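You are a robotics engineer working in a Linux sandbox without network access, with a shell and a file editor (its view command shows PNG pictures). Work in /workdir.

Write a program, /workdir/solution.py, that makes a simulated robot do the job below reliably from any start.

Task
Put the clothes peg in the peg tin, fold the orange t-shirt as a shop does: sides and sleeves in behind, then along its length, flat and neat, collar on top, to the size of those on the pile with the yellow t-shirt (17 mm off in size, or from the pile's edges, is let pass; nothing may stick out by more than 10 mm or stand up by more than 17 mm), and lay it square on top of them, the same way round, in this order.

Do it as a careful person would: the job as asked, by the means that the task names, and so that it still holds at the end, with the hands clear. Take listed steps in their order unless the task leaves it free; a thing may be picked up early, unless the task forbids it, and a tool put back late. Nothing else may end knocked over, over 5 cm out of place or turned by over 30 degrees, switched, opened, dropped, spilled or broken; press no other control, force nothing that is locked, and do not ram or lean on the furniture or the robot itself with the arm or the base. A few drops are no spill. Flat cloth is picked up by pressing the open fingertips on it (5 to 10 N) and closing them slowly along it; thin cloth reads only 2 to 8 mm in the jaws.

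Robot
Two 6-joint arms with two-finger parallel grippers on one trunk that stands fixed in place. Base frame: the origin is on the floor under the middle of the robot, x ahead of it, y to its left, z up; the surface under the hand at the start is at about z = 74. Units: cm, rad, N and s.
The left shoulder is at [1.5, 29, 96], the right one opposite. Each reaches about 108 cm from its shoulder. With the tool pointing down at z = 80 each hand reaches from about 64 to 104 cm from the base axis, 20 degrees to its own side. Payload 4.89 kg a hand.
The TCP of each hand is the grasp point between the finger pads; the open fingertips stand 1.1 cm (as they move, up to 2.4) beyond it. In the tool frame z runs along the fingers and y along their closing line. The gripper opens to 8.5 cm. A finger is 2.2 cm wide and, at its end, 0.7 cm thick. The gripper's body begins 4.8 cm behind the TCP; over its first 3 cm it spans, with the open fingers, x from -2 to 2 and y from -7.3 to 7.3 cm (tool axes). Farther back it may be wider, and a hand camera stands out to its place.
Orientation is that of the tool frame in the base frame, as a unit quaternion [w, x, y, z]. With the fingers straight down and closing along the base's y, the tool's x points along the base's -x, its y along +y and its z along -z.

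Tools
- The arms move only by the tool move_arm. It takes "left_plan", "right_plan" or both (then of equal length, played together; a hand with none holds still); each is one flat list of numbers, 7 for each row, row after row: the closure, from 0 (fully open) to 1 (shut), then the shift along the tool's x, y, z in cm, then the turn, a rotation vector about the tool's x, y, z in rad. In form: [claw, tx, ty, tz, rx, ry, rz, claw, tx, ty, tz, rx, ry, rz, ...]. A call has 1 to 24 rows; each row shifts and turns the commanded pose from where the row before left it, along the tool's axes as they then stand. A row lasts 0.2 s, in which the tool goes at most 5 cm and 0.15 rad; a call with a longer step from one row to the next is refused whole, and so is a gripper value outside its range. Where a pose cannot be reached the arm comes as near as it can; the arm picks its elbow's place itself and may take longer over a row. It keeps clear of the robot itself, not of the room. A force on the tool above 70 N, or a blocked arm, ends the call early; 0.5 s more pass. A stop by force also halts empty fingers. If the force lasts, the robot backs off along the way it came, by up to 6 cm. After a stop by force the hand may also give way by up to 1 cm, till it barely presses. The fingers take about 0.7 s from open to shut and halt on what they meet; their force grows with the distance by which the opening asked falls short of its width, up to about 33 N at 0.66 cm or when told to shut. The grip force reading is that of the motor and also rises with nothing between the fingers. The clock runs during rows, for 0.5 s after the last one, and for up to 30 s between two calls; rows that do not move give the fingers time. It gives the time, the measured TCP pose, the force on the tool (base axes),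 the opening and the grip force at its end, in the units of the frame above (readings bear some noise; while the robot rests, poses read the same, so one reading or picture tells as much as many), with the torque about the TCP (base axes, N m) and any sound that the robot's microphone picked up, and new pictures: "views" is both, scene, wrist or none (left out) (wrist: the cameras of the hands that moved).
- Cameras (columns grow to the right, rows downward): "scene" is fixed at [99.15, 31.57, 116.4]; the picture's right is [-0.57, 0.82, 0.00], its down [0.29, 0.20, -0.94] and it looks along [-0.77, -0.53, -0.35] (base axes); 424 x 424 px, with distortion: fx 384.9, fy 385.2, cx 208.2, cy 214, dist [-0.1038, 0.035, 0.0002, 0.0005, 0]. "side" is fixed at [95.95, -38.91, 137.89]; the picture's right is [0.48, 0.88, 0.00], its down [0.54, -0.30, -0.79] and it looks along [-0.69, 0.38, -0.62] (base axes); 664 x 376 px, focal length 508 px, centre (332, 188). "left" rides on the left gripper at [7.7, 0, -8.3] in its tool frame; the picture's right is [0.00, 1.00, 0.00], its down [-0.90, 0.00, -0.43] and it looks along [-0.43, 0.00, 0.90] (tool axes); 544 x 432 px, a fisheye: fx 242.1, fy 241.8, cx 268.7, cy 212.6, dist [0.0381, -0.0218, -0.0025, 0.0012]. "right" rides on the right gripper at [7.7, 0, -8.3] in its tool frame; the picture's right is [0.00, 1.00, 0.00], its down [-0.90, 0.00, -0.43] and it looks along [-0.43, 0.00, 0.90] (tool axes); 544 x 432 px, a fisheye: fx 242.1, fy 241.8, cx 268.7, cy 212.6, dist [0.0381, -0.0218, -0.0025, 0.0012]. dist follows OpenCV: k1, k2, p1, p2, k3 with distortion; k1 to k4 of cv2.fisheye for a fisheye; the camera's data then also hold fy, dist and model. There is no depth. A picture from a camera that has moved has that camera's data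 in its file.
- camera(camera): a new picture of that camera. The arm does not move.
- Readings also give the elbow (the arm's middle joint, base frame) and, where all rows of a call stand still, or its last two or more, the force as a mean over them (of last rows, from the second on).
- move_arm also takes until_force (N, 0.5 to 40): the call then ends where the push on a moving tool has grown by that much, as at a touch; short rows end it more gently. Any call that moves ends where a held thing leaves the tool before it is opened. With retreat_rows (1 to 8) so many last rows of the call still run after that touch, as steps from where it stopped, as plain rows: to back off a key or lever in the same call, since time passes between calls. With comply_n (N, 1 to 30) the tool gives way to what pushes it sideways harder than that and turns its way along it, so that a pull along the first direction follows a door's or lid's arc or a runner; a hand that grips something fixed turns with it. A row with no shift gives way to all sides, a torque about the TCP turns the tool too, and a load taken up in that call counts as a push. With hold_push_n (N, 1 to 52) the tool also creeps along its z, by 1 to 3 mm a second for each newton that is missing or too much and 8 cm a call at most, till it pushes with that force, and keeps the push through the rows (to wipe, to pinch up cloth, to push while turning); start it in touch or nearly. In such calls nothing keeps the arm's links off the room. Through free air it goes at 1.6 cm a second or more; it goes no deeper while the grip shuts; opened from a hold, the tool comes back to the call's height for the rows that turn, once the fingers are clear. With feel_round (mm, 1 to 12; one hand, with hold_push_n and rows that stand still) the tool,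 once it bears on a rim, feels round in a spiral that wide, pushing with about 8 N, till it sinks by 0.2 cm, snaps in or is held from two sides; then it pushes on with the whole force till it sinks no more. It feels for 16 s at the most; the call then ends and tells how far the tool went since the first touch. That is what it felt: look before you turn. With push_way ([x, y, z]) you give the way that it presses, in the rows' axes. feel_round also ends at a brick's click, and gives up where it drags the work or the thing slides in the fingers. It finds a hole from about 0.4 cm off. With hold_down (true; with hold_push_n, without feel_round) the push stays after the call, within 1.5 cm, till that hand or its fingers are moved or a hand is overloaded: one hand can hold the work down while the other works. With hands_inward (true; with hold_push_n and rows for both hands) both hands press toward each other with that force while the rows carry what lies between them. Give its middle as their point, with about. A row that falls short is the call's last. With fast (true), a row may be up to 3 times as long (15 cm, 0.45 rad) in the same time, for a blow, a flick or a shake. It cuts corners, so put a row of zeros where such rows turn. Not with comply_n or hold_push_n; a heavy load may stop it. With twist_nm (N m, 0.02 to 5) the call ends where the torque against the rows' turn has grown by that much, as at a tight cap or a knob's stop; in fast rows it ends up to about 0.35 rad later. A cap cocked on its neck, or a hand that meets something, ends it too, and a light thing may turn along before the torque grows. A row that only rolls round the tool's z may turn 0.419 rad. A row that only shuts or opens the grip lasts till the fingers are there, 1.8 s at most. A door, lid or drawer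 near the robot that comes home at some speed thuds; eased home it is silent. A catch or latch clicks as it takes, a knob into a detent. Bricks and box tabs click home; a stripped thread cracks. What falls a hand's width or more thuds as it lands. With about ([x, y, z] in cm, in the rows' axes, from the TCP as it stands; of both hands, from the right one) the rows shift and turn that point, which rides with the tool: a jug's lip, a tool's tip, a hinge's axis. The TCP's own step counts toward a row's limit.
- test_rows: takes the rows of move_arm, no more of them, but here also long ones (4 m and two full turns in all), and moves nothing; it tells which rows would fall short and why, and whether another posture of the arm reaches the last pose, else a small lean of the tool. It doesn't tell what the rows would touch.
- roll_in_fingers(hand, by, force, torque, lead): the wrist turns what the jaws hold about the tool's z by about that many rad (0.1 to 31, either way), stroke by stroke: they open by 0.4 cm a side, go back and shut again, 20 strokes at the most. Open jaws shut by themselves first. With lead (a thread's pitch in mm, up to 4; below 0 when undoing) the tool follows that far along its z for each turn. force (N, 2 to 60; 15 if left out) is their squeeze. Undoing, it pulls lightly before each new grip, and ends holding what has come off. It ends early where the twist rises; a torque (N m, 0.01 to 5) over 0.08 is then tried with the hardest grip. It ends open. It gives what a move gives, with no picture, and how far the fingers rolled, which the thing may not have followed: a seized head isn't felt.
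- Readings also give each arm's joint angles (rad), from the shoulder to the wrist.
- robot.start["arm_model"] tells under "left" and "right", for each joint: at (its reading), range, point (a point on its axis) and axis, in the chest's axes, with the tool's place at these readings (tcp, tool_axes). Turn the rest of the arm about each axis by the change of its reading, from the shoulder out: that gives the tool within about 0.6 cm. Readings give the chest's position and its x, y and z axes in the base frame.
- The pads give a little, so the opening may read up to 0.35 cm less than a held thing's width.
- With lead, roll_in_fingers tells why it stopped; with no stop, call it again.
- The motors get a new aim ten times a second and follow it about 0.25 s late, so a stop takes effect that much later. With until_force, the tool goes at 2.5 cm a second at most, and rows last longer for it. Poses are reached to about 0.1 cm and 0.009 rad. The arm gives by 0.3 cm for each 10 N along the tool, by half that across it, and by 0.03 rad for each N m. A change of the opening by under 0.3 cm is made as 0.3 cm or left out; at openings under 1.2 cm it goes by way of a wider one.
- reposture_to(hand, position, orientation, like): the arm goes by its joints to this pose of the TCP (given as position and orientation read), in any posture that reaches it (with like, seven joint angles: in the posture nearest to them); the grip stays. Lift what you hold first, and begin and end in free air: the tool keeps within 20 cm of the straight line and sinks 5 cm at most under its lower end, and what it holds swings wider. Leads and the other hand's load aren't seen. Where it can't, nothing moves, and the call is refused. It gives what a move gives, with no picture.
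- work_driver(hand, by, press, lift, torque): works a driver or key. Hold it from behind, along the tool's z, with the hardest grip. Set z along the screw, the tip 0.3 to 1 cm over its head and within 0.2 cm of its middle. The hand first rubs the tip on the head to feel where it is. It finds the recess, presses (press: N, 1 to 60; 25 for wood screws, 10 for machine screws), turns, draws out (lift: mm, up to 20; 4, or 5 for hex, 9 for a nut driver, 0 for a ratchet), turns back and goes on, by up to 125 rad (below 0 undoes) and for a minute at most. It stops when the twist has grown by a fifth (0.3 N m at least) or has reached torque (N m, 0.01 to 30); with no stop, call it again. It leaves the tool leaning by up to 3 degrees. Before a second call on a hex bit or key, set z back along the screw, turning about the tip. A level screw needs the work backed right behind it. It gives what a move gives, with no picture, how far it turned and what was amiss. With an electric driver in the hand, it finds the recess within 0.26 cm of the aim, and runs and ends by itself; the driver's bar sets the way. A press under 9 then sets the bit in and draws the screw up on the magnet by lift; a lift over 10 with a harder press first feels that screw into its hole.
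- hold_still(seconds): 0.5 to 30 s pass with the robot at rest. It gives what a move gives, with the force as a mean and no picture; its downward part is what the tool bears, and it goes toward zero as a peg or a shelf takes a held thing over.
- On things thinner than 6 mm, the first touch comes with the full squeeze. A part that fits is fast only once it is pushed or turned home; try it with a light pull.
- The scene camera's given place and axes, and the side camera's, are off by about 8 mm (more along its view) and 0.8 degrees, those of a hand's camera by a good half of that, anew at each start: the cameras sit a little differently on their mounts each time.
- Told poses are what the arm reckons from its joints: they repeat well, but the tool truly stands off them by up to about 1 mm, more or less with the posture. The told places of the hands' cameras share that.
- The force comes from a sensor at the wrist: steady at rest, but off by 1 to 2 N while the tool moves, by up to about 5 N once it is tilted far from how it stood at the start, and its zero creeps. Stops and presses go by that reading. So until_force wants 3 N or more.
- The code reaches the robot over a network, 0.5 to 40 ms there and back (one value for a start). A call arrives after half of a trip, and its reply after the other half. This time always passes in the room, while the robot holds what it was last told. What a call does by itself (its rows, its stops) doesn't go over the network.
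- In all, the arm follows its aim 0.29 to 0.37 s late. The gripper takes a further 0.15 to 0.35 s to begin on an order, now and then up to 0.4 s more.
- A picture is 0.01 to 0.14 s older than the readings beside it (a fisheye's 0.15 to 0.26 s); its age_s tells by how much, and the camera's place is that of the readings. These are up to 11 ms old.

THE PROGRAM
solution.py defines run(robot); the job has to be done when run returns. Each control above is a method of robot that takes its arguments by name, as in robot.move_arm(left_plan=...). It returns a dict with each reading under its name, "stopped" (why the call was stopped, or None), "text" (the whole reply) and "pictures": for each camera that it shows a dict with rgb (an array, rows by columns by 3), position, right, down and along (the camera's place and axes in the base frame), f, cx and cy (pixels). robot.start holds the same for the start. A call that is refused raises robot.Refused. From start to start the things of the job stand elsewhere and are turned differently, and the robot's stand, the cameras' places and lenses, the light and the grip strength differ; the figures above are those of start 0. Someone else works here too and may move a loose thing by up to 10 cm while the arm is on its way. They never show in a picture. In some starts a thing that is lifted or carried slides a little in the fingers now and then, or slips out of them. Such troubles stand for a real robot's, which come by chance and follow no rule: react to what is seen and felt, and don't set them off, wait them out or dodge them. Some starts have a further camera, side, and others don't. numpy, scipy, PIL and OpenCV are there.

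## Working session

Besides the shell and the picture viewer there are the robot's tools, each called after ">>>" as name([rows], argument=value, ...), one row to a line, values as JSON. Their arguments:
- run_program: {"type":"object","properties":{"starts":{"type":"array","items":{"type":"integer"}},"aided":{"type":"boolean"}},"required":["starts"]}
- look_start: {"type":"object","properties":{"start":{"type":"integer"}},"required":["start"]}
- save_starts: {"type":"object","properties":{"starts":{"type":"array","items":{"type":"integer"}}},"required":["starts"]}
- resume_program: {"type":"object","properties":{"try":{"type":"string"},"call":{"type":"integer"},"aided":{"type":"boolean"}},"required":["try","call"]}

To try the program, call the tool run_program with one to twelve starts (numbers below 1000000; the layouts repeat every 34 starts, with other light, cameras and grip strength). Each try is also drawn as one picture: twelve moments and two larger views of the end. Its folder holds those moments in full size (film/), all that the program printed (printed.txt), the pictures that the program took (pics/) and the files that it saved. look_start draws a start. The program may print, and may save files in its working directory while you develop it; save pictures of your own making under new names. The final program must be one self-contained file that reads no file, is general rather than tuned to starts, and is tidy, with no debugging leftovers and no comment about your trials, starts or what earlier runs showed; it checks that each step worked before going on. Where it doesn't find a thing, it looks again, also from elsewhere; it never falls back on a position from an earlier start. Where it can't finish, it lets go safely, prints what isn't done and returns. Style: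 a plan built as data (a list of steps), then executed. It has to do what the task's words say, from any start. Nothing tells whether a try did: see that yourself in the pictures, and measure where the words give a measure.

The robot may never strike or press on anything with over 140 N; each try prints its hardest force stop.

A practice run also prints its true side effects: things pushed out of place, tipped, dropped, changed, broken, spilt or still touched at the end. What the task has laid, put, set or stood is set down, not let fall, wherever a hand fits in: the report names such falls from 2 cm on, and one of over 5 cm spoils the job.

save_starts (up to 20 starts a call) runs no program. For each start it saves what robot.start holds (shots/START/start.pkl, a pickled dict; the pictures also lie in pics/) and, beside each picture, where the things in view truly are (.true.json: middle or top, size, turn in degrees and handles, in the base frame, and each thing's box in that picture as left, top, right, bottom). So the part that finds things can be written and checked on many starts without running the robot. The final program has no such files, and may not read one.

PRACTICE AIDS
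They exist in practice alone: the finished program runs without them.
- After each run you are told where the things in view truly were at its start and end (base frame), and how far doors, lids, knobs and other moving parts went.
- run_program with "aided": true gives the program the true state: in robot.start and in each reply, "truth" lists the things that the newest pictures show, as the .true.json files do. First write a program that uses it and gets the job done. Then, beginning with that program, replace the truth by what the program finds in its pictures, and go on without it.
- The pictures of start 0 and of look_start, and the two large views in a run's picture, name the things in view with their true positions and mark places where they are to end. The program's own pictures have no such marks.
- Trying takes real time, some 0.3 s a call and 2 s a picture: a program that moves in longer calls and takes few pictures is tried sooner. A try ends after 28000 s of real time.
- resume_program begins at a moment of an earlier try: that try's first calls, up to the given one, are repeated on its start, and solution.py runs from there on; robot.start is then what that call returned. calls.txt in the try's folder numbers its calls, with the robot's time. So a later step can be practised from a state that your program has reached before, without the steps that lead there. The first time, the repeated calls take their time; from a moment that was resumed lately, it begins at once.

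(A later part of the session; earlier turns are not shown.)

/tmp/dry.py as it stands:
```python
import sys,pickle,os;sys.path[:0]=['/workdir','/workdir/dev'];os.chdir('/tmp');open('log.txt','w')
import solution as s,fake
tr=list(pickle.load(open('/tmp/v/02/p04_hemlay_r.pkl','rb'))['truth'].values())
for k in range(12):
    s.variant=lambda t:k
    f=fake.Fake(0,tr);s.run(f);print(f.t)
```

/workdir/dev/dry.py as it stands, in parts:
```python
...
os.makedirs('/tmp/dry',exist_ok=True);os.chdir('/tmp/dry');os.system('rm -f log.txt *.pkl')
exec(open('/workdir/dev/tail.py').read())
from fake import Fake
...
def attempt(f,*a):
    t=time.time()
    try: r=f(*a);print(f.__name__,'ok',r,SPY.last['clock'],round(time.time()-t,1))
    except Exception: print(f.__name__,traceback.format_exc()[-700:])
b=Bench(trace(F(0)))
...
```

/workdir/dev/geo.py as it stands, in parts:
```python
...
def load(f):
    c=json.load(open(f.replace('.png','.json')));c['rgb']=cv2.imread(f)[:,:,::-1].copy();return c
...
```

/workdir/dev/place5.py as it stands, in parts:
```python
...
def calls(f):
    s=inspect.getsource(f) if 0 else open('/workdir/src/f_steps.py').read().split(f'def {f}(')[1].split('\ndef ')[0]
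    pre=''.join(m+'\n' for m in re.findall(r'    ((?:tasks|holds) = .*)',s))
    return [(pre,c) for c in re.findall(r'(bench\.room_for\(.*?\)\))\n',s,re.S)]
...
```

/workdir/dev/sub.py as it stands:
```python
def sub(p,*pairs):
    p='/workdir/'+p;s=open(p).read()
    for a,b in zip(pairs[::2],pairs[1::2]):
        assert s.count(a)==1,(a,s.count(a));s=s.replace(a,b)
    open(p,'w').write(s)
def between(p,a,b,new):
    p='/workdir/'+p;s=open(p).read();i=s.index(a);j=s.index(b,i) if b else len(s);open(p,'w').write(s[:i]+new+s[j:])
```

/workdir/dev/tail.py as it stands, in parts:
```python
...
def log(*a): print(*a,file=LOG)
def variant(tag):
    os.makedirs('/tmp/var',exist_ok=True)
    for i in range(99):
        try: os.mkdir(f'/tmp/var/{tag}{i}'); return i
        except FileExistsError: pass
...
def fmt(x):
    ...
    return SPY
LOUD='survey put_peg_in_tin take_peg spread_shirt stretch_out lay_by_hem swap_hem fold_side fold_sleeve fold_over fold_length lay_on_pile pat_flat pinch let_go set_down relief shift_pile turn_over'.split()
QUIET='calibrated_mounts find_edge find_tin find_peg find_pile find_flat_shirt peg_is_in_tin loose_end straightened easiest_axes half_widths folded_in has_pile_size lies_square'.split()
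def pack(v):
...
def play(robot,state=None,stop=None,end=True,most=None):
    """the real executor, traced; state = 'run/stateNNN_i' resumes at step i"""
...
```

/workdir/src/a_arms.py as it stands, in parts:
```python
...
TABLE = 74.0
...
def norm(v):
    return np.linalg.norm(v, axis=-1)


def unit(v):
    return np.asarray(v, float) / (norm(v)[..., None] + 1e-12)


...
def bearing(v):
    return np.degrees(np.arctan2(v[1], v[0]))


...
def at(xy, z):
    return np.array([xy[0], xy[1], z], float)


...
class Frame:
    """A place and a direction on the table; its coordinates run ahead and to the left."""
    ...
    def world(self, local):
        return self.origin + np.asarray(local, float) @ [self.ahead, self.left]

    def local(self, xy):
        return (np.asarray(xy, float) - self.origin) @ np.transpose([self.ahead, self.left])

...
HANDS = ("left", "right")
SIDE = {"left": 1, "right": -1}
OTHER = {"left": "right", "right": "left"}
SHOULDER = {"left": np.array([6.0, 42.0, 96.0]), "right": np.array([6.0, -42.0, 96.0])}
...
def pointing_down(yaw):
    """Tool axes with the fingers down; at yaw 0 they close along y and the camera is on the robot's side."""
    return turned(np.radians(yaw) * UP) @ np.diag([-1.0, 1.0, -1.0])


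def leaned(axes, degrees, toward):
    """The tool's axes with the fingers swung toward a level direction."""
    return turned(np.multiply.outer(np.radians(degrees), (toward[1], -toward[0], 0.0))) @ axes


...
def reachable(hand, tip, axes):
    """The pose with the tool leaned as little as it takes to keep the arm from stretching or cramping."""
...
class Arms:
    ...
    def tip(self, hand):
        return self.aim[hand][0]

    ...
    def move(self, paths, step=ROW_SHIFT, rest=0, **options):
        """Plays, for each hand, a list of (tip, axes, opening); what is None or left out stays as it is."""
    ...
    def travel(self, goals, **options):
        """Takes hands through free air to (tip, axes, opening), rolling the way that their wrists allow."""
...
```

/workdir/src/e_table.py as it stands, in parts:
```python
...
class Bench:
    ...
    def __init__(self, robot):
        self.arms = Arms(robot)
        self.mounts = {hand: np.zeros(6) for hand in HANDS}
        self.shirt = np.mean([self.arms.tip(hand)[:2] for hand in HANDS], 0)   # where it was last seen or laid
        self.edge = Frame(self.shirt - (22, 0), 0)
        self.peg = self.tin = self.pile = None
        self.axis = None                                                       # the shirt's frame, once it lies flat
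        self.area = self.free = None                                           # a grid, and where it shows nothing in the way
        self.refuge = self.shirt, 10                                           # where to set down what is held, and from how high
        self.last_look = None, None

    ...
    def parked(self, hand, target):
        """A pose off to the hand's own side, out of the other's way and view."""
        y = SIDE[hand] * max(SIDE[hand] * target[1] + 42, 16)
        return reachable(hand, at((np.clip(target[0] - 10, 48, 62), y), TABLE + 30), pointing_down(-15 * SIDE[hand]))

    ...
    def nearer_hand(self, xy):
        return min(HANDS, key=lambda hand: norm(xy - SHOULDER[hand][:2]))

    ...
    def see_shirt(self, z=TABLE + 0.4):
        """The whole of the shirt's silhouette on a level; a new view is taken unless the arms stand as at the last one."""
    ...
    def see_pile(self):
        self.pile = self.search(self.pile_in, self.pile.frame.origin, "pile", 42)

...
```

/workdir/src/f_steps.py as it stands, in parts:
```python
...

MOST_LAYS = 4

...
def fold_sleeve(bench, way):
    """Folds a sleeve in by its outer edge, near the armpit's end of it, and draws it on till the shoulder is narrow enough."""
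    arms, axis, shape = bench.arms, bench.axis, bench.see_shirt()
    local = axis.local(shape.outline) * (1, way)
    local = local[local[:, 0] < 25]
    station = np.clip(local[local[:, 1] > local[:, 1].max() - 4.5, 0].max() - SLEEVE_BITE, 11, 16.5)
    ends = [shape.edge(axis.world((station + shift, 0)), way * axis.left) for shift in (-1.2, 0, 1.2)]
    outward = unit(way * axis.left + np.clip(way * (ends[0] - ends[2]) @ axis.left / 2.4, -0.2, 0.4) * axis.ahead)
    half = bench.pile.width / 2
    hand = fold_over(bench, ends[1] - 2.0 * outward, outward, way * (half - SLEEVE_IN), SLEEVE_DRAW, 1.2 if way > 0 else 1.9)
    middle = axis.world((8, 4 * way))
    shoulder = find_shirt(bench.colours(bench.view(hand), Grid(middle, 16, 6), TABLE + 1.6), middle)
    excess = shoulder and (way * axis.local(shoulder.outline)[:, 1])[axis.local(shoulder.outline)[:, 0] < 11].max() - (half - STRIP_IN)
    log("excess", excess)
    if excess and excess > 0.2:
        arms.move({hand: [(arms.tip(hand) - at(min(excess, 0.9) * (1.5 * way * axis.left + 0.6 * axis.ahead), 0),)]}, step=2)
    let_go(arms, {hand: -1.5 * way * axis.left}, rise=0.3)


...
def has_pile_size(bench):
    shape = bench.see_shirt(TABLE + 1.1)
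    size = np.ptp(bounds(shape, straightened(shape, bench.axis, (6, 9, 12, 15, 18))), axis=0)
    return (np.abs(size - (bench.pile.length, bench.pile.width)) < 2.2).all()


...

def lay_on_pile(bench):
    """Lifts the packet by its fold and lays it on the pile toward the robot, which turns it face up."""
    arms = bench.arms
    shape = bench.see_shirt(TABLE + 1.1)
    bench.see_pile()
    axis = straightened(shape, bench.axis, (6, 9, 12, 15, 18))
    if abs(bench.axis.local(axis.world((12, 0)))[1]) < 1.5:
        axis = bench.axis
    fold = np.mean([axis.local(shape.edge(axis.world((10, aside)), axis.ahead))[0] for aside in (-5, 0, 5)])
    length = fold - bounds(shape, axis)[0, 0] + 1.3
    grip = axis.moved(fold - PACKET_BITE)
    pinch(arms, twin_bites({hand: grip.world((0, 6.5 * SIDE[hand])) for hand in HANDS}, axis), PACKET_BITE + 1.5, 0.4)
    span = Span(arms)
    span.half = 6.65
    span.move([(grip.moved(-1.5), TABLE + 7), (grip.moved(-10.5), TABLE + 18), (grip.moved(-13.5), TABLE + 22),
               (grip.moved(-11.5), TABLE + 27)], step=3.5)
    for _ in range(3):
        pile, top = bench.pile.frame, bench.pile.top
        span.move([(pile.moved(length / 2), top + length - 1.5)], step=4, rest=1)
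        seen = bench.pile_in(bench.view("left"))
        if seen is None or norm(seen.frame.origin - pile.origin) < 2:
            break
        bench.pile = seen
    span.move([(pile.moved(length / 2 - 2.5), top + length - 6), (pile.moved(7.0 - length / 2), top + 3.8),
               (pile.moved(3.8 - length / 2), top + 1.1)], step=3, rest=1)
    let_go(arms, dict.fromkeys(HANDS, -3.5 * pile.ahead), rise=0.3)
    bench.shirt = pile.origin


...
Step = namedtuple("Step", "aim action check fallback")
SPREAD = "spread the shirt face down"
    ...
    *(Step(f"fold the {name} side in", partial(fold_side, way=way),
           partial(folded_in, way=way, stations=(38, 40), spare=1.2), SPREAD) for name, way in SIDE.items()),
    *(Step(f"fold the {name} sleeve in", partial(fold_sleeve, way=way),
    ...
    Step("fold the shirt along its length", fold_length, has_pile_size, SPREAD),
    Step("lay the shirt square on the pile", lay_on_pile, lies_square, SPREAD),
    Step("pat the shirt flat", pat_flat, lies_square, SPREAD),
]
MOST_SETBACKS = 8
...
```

View /workdir/dev/m.jpg

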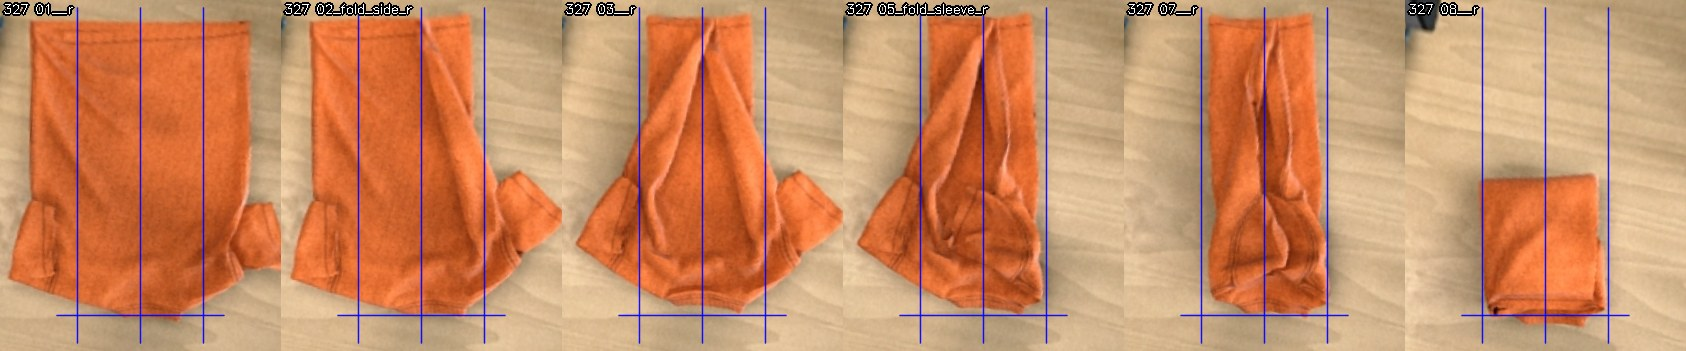

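```bash
top -bn1 | head -12; cd /workdir; head -1 runs/045_start327/log.txt; tail -1 runs/045_start327/log.txt; head -1 runs/044_start327/log.txt; tail -1 runs/044_start327/log.txt; for r in runs/041*; do head -1 $r/log.txt; tail -1 $r/log.txt; done | xargs -n2 | awk '{print $2-$1}'; df -h /workdir | tail -1
```

```text
top - 06:10:06 up 12:04,  0 users,  load average: 0.01, 0.02, 0.00
Tasks: 80 total, 1 running, 79 sleep, 0 d-sleep, 0 stopped, 0 zombie
%Cpu(s):  2.4 us,  0.0 sy,  0.0 ni, 97.6 id,  0.0 wa,  0.0 hi,  0.0 si,  0.0 st 
MiB Mem :   3984.7 total,   3719.2 free,    291.3 used,    196.4 buff/cache     
MiB Swap:      0.0 total,      0.0 free,      0.0 used.   3693.4 avail Mem 

  PID USER      PR  NI    VIRT    RES    SHR S  %CPU  %MEM     TIME+ COMMAND
10698 root      20   0       0      0      0 I   4.9   0.0   0:01.04 kdamond.0
    1 root      10 -10   62952  12024   9220 S   0.0   0.3   1:17.19 process_a+
    2 root      20   0       0      0      0 S   0.0   0.0   0:00.03 kthreadd
    3 root      20   0       0      0      0 S   0.0   0.0   0:00.00 pool_work+
    4 root       0 -20       0      0      0 I   0.0   0.0   0:00.00 kworker/R+
1798437702.6370475
1798438096.854891
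1798437101.268306
1798437278.1131256
1054.95
998.734
1193.83
1008.49
939.852
1004.15
/dev/vda        252G  3.6G   78G   5% /
```

```bash
cd /workdir; for r in runs/039* runs/040* runs/041*; do echo $r $(head -1 $r/log.txt) $(tail -1 $r/log.txt); done | awk '{printf "%s %d %d\n",$1,$2-1798430000,$3-1798430000}'
```

```text
runs/039_start241 650 1808
runs/039_start246 659 1389
runs/039_start257 647 2004
runs/039_start264 657 1740
runs/039_start268 648 988
runs/039_start271 651 1957
runs/040_start280 2293 3393
runs/040_start286 2292 3413
runs/040_start288 2296 2746
runs/040_start293 2296 3021
runs/040_start302 2297 3445
runs/040_start304 2296 3390
runs/041_start315 3904 4959
runs/041_start317 3903 4901
runs/041_start322 3905 5098
runs/041_start325 3900 4908
runs/041_start327 3903 4842
runs/041_start335 3903 4907
```

```bash
cd /workdir; python3 - <<'E'
import glob,pickle,re
seen={}
for d in sorted(glob.glob('runs/0*_start*')):
    n=int(d.split('start')[1])%34
    if n in(15,20,25,31,32,26,10):
        fs=sorted(glob.glob(d+'/p*.pkl'))
        if len(fs)>=8:
            p=pickle.load(open(fs[7],'rb'))
            if p.get('truth') and n not in seen:
                seen[n]=1;print(n,d,{k[:12]:(v['centre'],v.get('turn_deg',v.get('yaw'))) for k,v in p['truth'].items()})
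E
cat dev/place.py | head -20; ls -d runs/*_start{49,54,59,65,66}
```

```text
10 runs/024_start44 {'clothes peg': ([66.1, 0.9, 74.8], 25.0), 'orange t-shi': ([72.0, -23.3, 77.2], None), 'peg tin': ([67.5, 14.3, 76.0], -85.0), 'folded yello': ([90.8, 3.7, 77.1], -96.0), 'folded blue ': ([91.8, 3.4, 75.0], -98.0), 'miniature te': ([93.5, -61.0, 76.7], -86.0)}
15 runs/024_start49 {'clothes peg': ([73.4, 30.8, 74.8], -98.0), 'orange t-shi': ([73.3, 5.9, 77.2], None), 'peg tin': ([60.6, 38.6, 76.0], -80.0), 'folded yello': ([89.9, 26.0, 77.1], -80.0), 'folded blue ': ([91.0, 27.2, 75.0], -82.0), 'miniature te': ([88.5, -36.0, 76.7], -86.0), 'miniature ca': ([88.5, -45.5, 75.3], -90.0), 'mug': ([85.0, 63.0, 80.7], -70.0), 'miniature wi': ([96.3, -34.0, 75.4], -88.0), 'miniature fi': ([104.2, -34.0, 81.5], -84.0)}
20 runs/024_start54 {'clothes peg': ([70.5, -10.3, 74.8], -18.0), 'orange t-shi': ([85.7, -29.7, 77.2], None), 'peg tin': ([73.5, 8.3, 76.0], -76.0), 'folded yello': ([103.5, -7.5, 77.1], -56.0), 'folded blue ': ([104.0, -6.9, 75.0], -58.0), 'miniature te': ([98.5, -66.0, 76.7], -86.0), 'miniature wi': ([106.3, -64.0, 75.4], -88.0), 'miniature fi': ([114.2, -64.0, 81.5], -84.0), 'miniature ca': ([106.5, -78.0, 76.8], -86.0)}
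25 runs/024_start59 {'clothes peg': ([67.9, 29.9, 74.8], -46.0), 'orange t-shi': ([70.2, 14.8, 77.2], None), 'peg tin': ([63.8, 49.3, 76.0], -92.0), 'folded yello': ([91.8, 34.7, 77.1], -113.0), 'folded blue ': ([92.7, 35.2, 75.0], -115.0), 'miniature te': ([88.5, -26.0, 76.7], -86.0), 'miniature ca': ([88.5, -35.5, 75.3], -90.0), 'mug': ([85.0, 73.0, 80.7], -70.0), 'miniature wi': ([96.3, -24.0, 75.4], -88.0)}
26 runs/024_start60 {'clothes peg': ([69.4, 25.1, 74.8], -34.0), 'orange t-shi': ([69.5, 0.5, 77.2], None), 'peg tin': ([56.5, 33.7, 76.0], -88.0), 'mug': ([80.0, 58.0, 80.7], -70.0), 'folded yello': ([88.4, 15.8, 77.1], -94.0), 'folded blue ': ([89.4, 15.8, 75.0], -97.0), 'miniature te': ([83.5, -41.0, 76.7], -86.0)}
31 runs/024_start65 {'clothes peg': ([86.5, 8.8, 74.8], 10.0), 'orange t-shi': ([86.9, -19.5, 77.2], None), 'peg tin': ([78.1, 25.4, 76.0], -90.0), 'folded yello': ([108.0, 11.8, 77.1], -69.0), 'folded blue ': ([108.9, 12.7, 75.0], -72.0), 'miniature te': ([103.5, -51.0, 76.7], -86.0), 'miniature wi': ([111.3, -49.0, 75.4], -88.0), 'miniature ca': ([111.5, -63.0, 76.8], -86.0), 'miniature fi': ([119.2, -49.0, 81.5], -84.0)}
32 runs/024_start66 {'clothes peg': ([67.9, 12.8, 74.8], -9.0), 'orange t-shi': ([82.3, -13.1, 77.2], None), 'peg tin': ([65.1, 25.2, 76.0], -87.0), 'folded yello': ([88.2, 18.1, 77.1], -98.0), 'folded blue ': ([89.2, 17.7, 75.0], -100.0), 'miniature te': ([93.5, -51.0, 76.7], -86.0), 'mug': ([90.0, 48.0, 80.7], -70.0), 'miniature wi': ([101.3, -49.0, 75.4], -88.0), 'miniature fi': ([109.2, -49.0, 81.5], -84.0), 'miniature ca': ([93.5, -60.5, 75.3], -90.0)}
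exec(open('/workdir/dev/mounts.py').read())
class B(Bench):
    def __init__(s,run):
        f=sorted(glob.glob(f'/workdir/runs/{run}/state*.st'))[0]
        for k,v in L(f).items(): setattr(s,k,v if v is None else Frame(*v) if k in('edge','peg','axis') else Pile(Frame(*v[0]),*v[1:]) if k=='pile' else Grid(v,70,2) if k=='area' else v)
FAR=[f'024_start{s}' for s in(38,42,44,49,50,54,59,60,65,66)]
if __name__=='__main__':
    out=[]
    for run in FAR:
        b=B(run);g=Grid(b.edge.world((25,0)),48,3.3);im=np.zeros((g.size,g.size,3),np.uint8);cnt=np.zeros(im.shape[:2])+1e9
        M=last_mounts(run)
        for f in pics(run,'p0[3-8]*'):
            p=P(f);v=View(p,M[f[-5]]);a,ok=v.plan(g,TABLE);d=norm(g.places-v.position[:2])/(v.position[2]-TABLE);t=ok&(d<cnt);im[t]=a[t];cnt[t]=d[t]
        fr=b.area.sample(b.free,g.places)>.5;im[~fr]=im[~fr]*.55
        for h in HANDS:
            for r in(92,103): draw(im,g,[SHOULDER[h][:2]+r*heading(a) for a in range(-90,90,3)],(255,0,0) if h=='left' else (0,0,255),False)
        out.append(label(up(im),f'{int(run[9:])%34} E{b.edge.origin[0]:.1f}'))
    mont(out,5)
runs/024_start49
runs/024_start54
runs/024_start59
runs/024_start65
runs/024_start66
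```

```bash
cd /workdir; python3 - <<'E'
import sys;sys.path.insert(0,'dev')
from sub import *
sub('src/f_steps.py','''def lay_on_pile(bench):''','''def slide_pile(bench, shift, lean):
    """Pushes the pile through its middle, low down, with fingertips that point at it by a lean."""
    arms, pile, way = bench.arms, bench.pile, unit(shift)
    hand = bench.nearer_hand(pile.frame.origin)
    rim = 1 / np.max(np.abs(pile.frame.local(pile.frame.origin + way)) / (pile.length / 2, pile.width / 2))
    contact = pile.frame.origin - (rim + 2) * way
    axes = leaned(pointing_down((bearing(way) + 90) % 180 - 90), lean, way)

    def pose(gone, height):
        return reachable(hand, at(contact + gone * way, TABLE + height), axes)

    arms.travel({hand: (*pose(-3, 14), 0.0), OTHER[hand]: bench.parked(OTHER[hand], pile.frame.origin)})
    arms.move({hand: [pose(-3, 7)]})
    arms.move({hand: [pose(-3, 0.5), pose(0, 0.5), pose(norm(shift), 0.5)]}, until_force=12)
    arms.move({hand: [reachable(hand, arms.tip(hand) + at(-2.5 * way, height), axes) for height in (0, 12)]})
    bench.pile = pile._replace(frame=Frame(pile.frame.origin + shift, pile.frame.angle))


def shortfall(pile):
    """The shift that brings the pile's far corners within the reach of both hands."""
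    spokes = [SHOULDER[hand][:2] - pile.frame.world((11.5, 6.5 * SIDE[hand])) for hand in HANDS]
    spoke = max(spokes, key=norm)
    return unit(spoke) * max(0, norm(spoke) - 106.8)


def draw_pile_near(bench):
    bench.see_pile()
    shift = shortfall(bench.pile)
    if shift.any():
        bench.pile_home = bench.pile_home or bench.pile.frame
        slide_pile(bench, shift + 3 * unit(shift), 0)
        bench.see_pile()


def pile_in_reach(bench):
    return not shortfall(bench.pile).any()


def pile_is_home(bench):
    if bench.pile_home is None:
        return True
    bench.shirt = bench.pile.frame.origin
    bench.pile = bench.pile._replace(frame=Frame(bench.see_shirt(bench.pile.top + 1.6).centre, bench.pile.frame.angle))
    return norm(bench.pile.frame.origin - bench.pile_home.origin) < 2.5


def put_pile_back(bench):
    if bench.pile_home is not None:
        slide_pile(bench, bench.pile_home.origin - bench.pile.frame.origin, 25)


def lay_on_pile(bench):''',
'''    shape = bench.see_shirt(TABLE + 1.1)
    bench.see_pile()
''','''    shape = bench.see_shirt(TABLE + 1.1)
''',
'''    Step("lay the shirt square''','''    Step("bring the pile within reach", draw_pile_near, pile_in_reach, None),
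    Step("lay the shirt square''',
'''lies_square, SPREAD),
]''','''lies_square, SPREAD),
    Step("leave the pile where it stood", put_pile_back, pile_is_home, None),
]''',
'''spare=1.2), SPREAD) for name, way in SIDE.items()),''','''spare=1.2), SPREAD) for name, way in reversed(SIDE.items())),''',
'1.2 if way > 0 else 1.9','1.2 if way == FIRST_SLEEVE else 1.9',
'MOST_LAYS = 4','FIRST_SLEEVE = 1\nMOST_LAYS = 4')
sub('src/e_table.py','''        self.axis = None  ''','''        self.pile_home = None                                                  # where the pile stood, if it had to be moved
        self.axis = None  ''')
sub('dev/tail.py',"shift_pile turn_over","slide_pile draw_pile_near put_pile_back","has_pile_size lies_square'","has_pile_size lies_square pile_is_home shortfall'")
E
cat > dev/x0.py <<'E'
@guarded
def run(robot):
    global set_down,FIRST_SLEEVE
    set_down=lambda b:0
    k=variant('b46_')%2;print('variant',k);log('variant',k)
    if k: FIRST_SLEEVE=-1;PLAN0[5],PLAN0[6]=PLAN0[6],PLAN0[5]
    play(robot,most=1)
E
sh dev/mk.sh dev/x0.py; cat dev/dry.py; python3 dev/dry.py 2>&1 | tail -15
```

```text
import os,sys
exec(open('/workdir/dev/mounts.py').read())
os.makedirs('/tmp/dry',exist_ok=True);os.chdir('/tmp/dry');os.system('rm -f log.txt *.pkl')
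exec(open('/workdir/dev/tail.py').read())
from fake import Fake
pics,mounts=L('/tmp/cal238.pkl')
class F(Fake):
    k=0
    def camera(s,camera):
        own=[p for h,p in pics if h==camera];s.k+=1
        return dict(text='',stopped=None,pictures={camera:own[s.k%len(own)]},truth=None)
def shp(P,axis):
    g=Grid(axis.world((20,0)),40,5);m=np.zeros((g.size,)*2,np.uint8)
    cv2.fillPoly(m,[np.int32((axis.world(P)-g.origin)*5)[:,::-1].copy()],1);return Shape(g,m>0)
def attempt(f,*a):
    t=time.time()
    try: r=f(*a);print(f.__name__,'ok',r,SPY.last['clock'],round(time.time()-t,1))
    except Exception: print(f.__name__,traceback.format_exc()[-700:])
b=Bench(trace(F(0)))
attempt(survey,b);snapshot(b,1);restore(b,f'state{SPY.n:03d}_1.st')
ax=Frame((42,-15),3)
srch=b.search
b.search=lambda finder,near,what,*a:(b.look('left',near),dict(peg=b.peg).get(what[-3:],False))[1]
find_peg=lambda *p:b.peg
tin_in=lambda b,v:b.tin
attempt(put_peg_in_tin,b)
Bench.see_shirt=lambda s,z=0:(s.look('right',s.shirt,50),S)[1]
S=shp(SHIRT_OUTLINE,ax)
fs=find_shirt;find_shirt=lambda c,n:S
attempt(stretch_out,b,S)
attempt(lay_by_hem,b,shp(SHIRT_OUTLINE,Frame((70,-15),180)),Frame((45,-15),180))
attempt(spread_shirt,b)
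b.axis=ax
for w in(1,-1): attempt(fold_side,b,w)
for w in(1,-1): attempt(fold_sleeve,b,w)
S=shp(mirrored([(0,0),(-1.6,5.5),(0,8.7),(42.6,7.7)]),ax)
attempt(folded_in,b,1,range(5,40,2),2)
attempt(fold_length,b)
S=shp(mirrored([(0,0),(-1.6,5.5),(0,8.7),(20.6,8.7)]),ax)
attempt(has_pile_size,b)
b.see_pile=lambda:0
attempt(lay_on_pile,b)
S=shp(mirrored([(11,0),(11,9),(-11,9)]),b.pile.frame)
attempt(lies_square,b)
attempt(pat_flat,b)
attempt(set_down,b)
b.arms.move({'right':[(None,None,0.)]})
attempt(set_down,b)
cv2.imwrite('/workdir/dev/m.jpg',cv2.resize(b.free[::-1,::-1].astype(np.uint8)*255,None,fx=2,fy=2))
  File "/workdir/dev/dry.py", line 17, in attempt
    try: r=f(*a);print(f.__name__,'ok',r,SPY.last['clock'],round(time.time()-t,1))
           ~^^^^
  File "<string>", line 50, in g
  File "/workdir/src/f_steps.py", line 402, in pat_flat
    places, heights = relief(bench)
                      ~~~~~~^^^^^^^
  File "<string>", line 50, in g
  File "/workdir/src/f_steps.py", line 392, in relief
    inside = (shape.depths > 1.6) & (norm(grid.places - neck) > 5.5)
             ~~~~~~~~~~~~~~~~~~~~~^~~~~~~~~~~~~~~~~~~~~~~~~~~~~~~~~~
ValueError: operands could not be broadcast together with shapes (401,401) (273,273) 

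set_down ok None 263.8 0.0
set_down ok None 275.2 0.0
```

```bash
cd /workdir; python3 - <<'E'
import sys;sys.path.insert(0,'dev')
from sub import *
sub('dev/dry.py','attempt(pat_flat,b)\n','''for F_ in(Frame((89.9,26),10),Frame((91.8,34.7),-23)):
    b.pile=b.pile._replace(frame=F_);b.pile_home=None;attempt(draw_pile_near,b);attempt(pile_in_reach,b);attempt(lay_on_pile,b);attempt(put_pile_back,b);print(fmt(b.pile))
''')
E
python3 dev/dry.py 2>&1 | grep -vE '^\s' | cut -c1-150; grep -E 'slide|shortf|TXT' /tmp/dry/log.txt | cut -c1-150
```

```text
survey ok None 18.2 11.1
put_peg_in_tin Traceback (most recent call last):
Trouble: the peg is not in the jaws

stretch_out ok None 70.5 0.4
lay_by_hem ok None 99.1 0.9
spread_shirt ok None 132.0 2.3
fold_side ok None 147.1 0.0
fold_side ok None 163.0 0.0
fold_sleeve ok None 181.4 0.1
fold_sleeve ok None 199.6 0.1
folded_in ok True 202.3 0.0
fold_length ok None 218.2 0.6
has_pile_size ok True 223.0 0.0
lay_on_pile ok None 245.4 0.9
lies_square ok False 251.0 0.0
draw_pile_near ok None 257.4 0.0
pile_in_reach ok True 257.4 0.0
lay_on_pile  r=f(*a);print(f.__name__,'ok',r,SPY.last['clock'],round(time.time()-t,1))
Trouble: the shirt does not lie where it should

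put_pile_back ok None 266.5 0.0
P(F([89.9, 26.0],10.0),[21.8, 17.5, 77.5])
draw_pile_near ok None 272.9 0.0
pile_in_reach ok True 272.9 0.0
lay_on_pile  r=f(*a);print(f.__name__,'ok',r,SPY.last['clock'],round(time.time()-t,1))
Trouble: the shirt does not lie where it should

put_pile_back ok None 281.2 0.0
P(F([91.8, 34.7],-23.0),[21.8, 17.5, 77.5])
set_down ok None 296.6 0.0
set_down ok None 310.0 0.0
   shortfall -> [-7.22, -4.76]
  [164] 251.0s slide_pile [-9.72, -6.42] 0
 shortfall -> [-0.0, -0.0]
  [170] 260.1s slide_pile [9.72, 6.42] 25
   shortfall -> [-6.58, -4.65]
  [174] 266.5s slide_pile [-9.04, -6.38] 0
 shortfall -> [-0.0, -0.0]
  [180] 275.2s slide_pile [9.04, 6.38] 25
```

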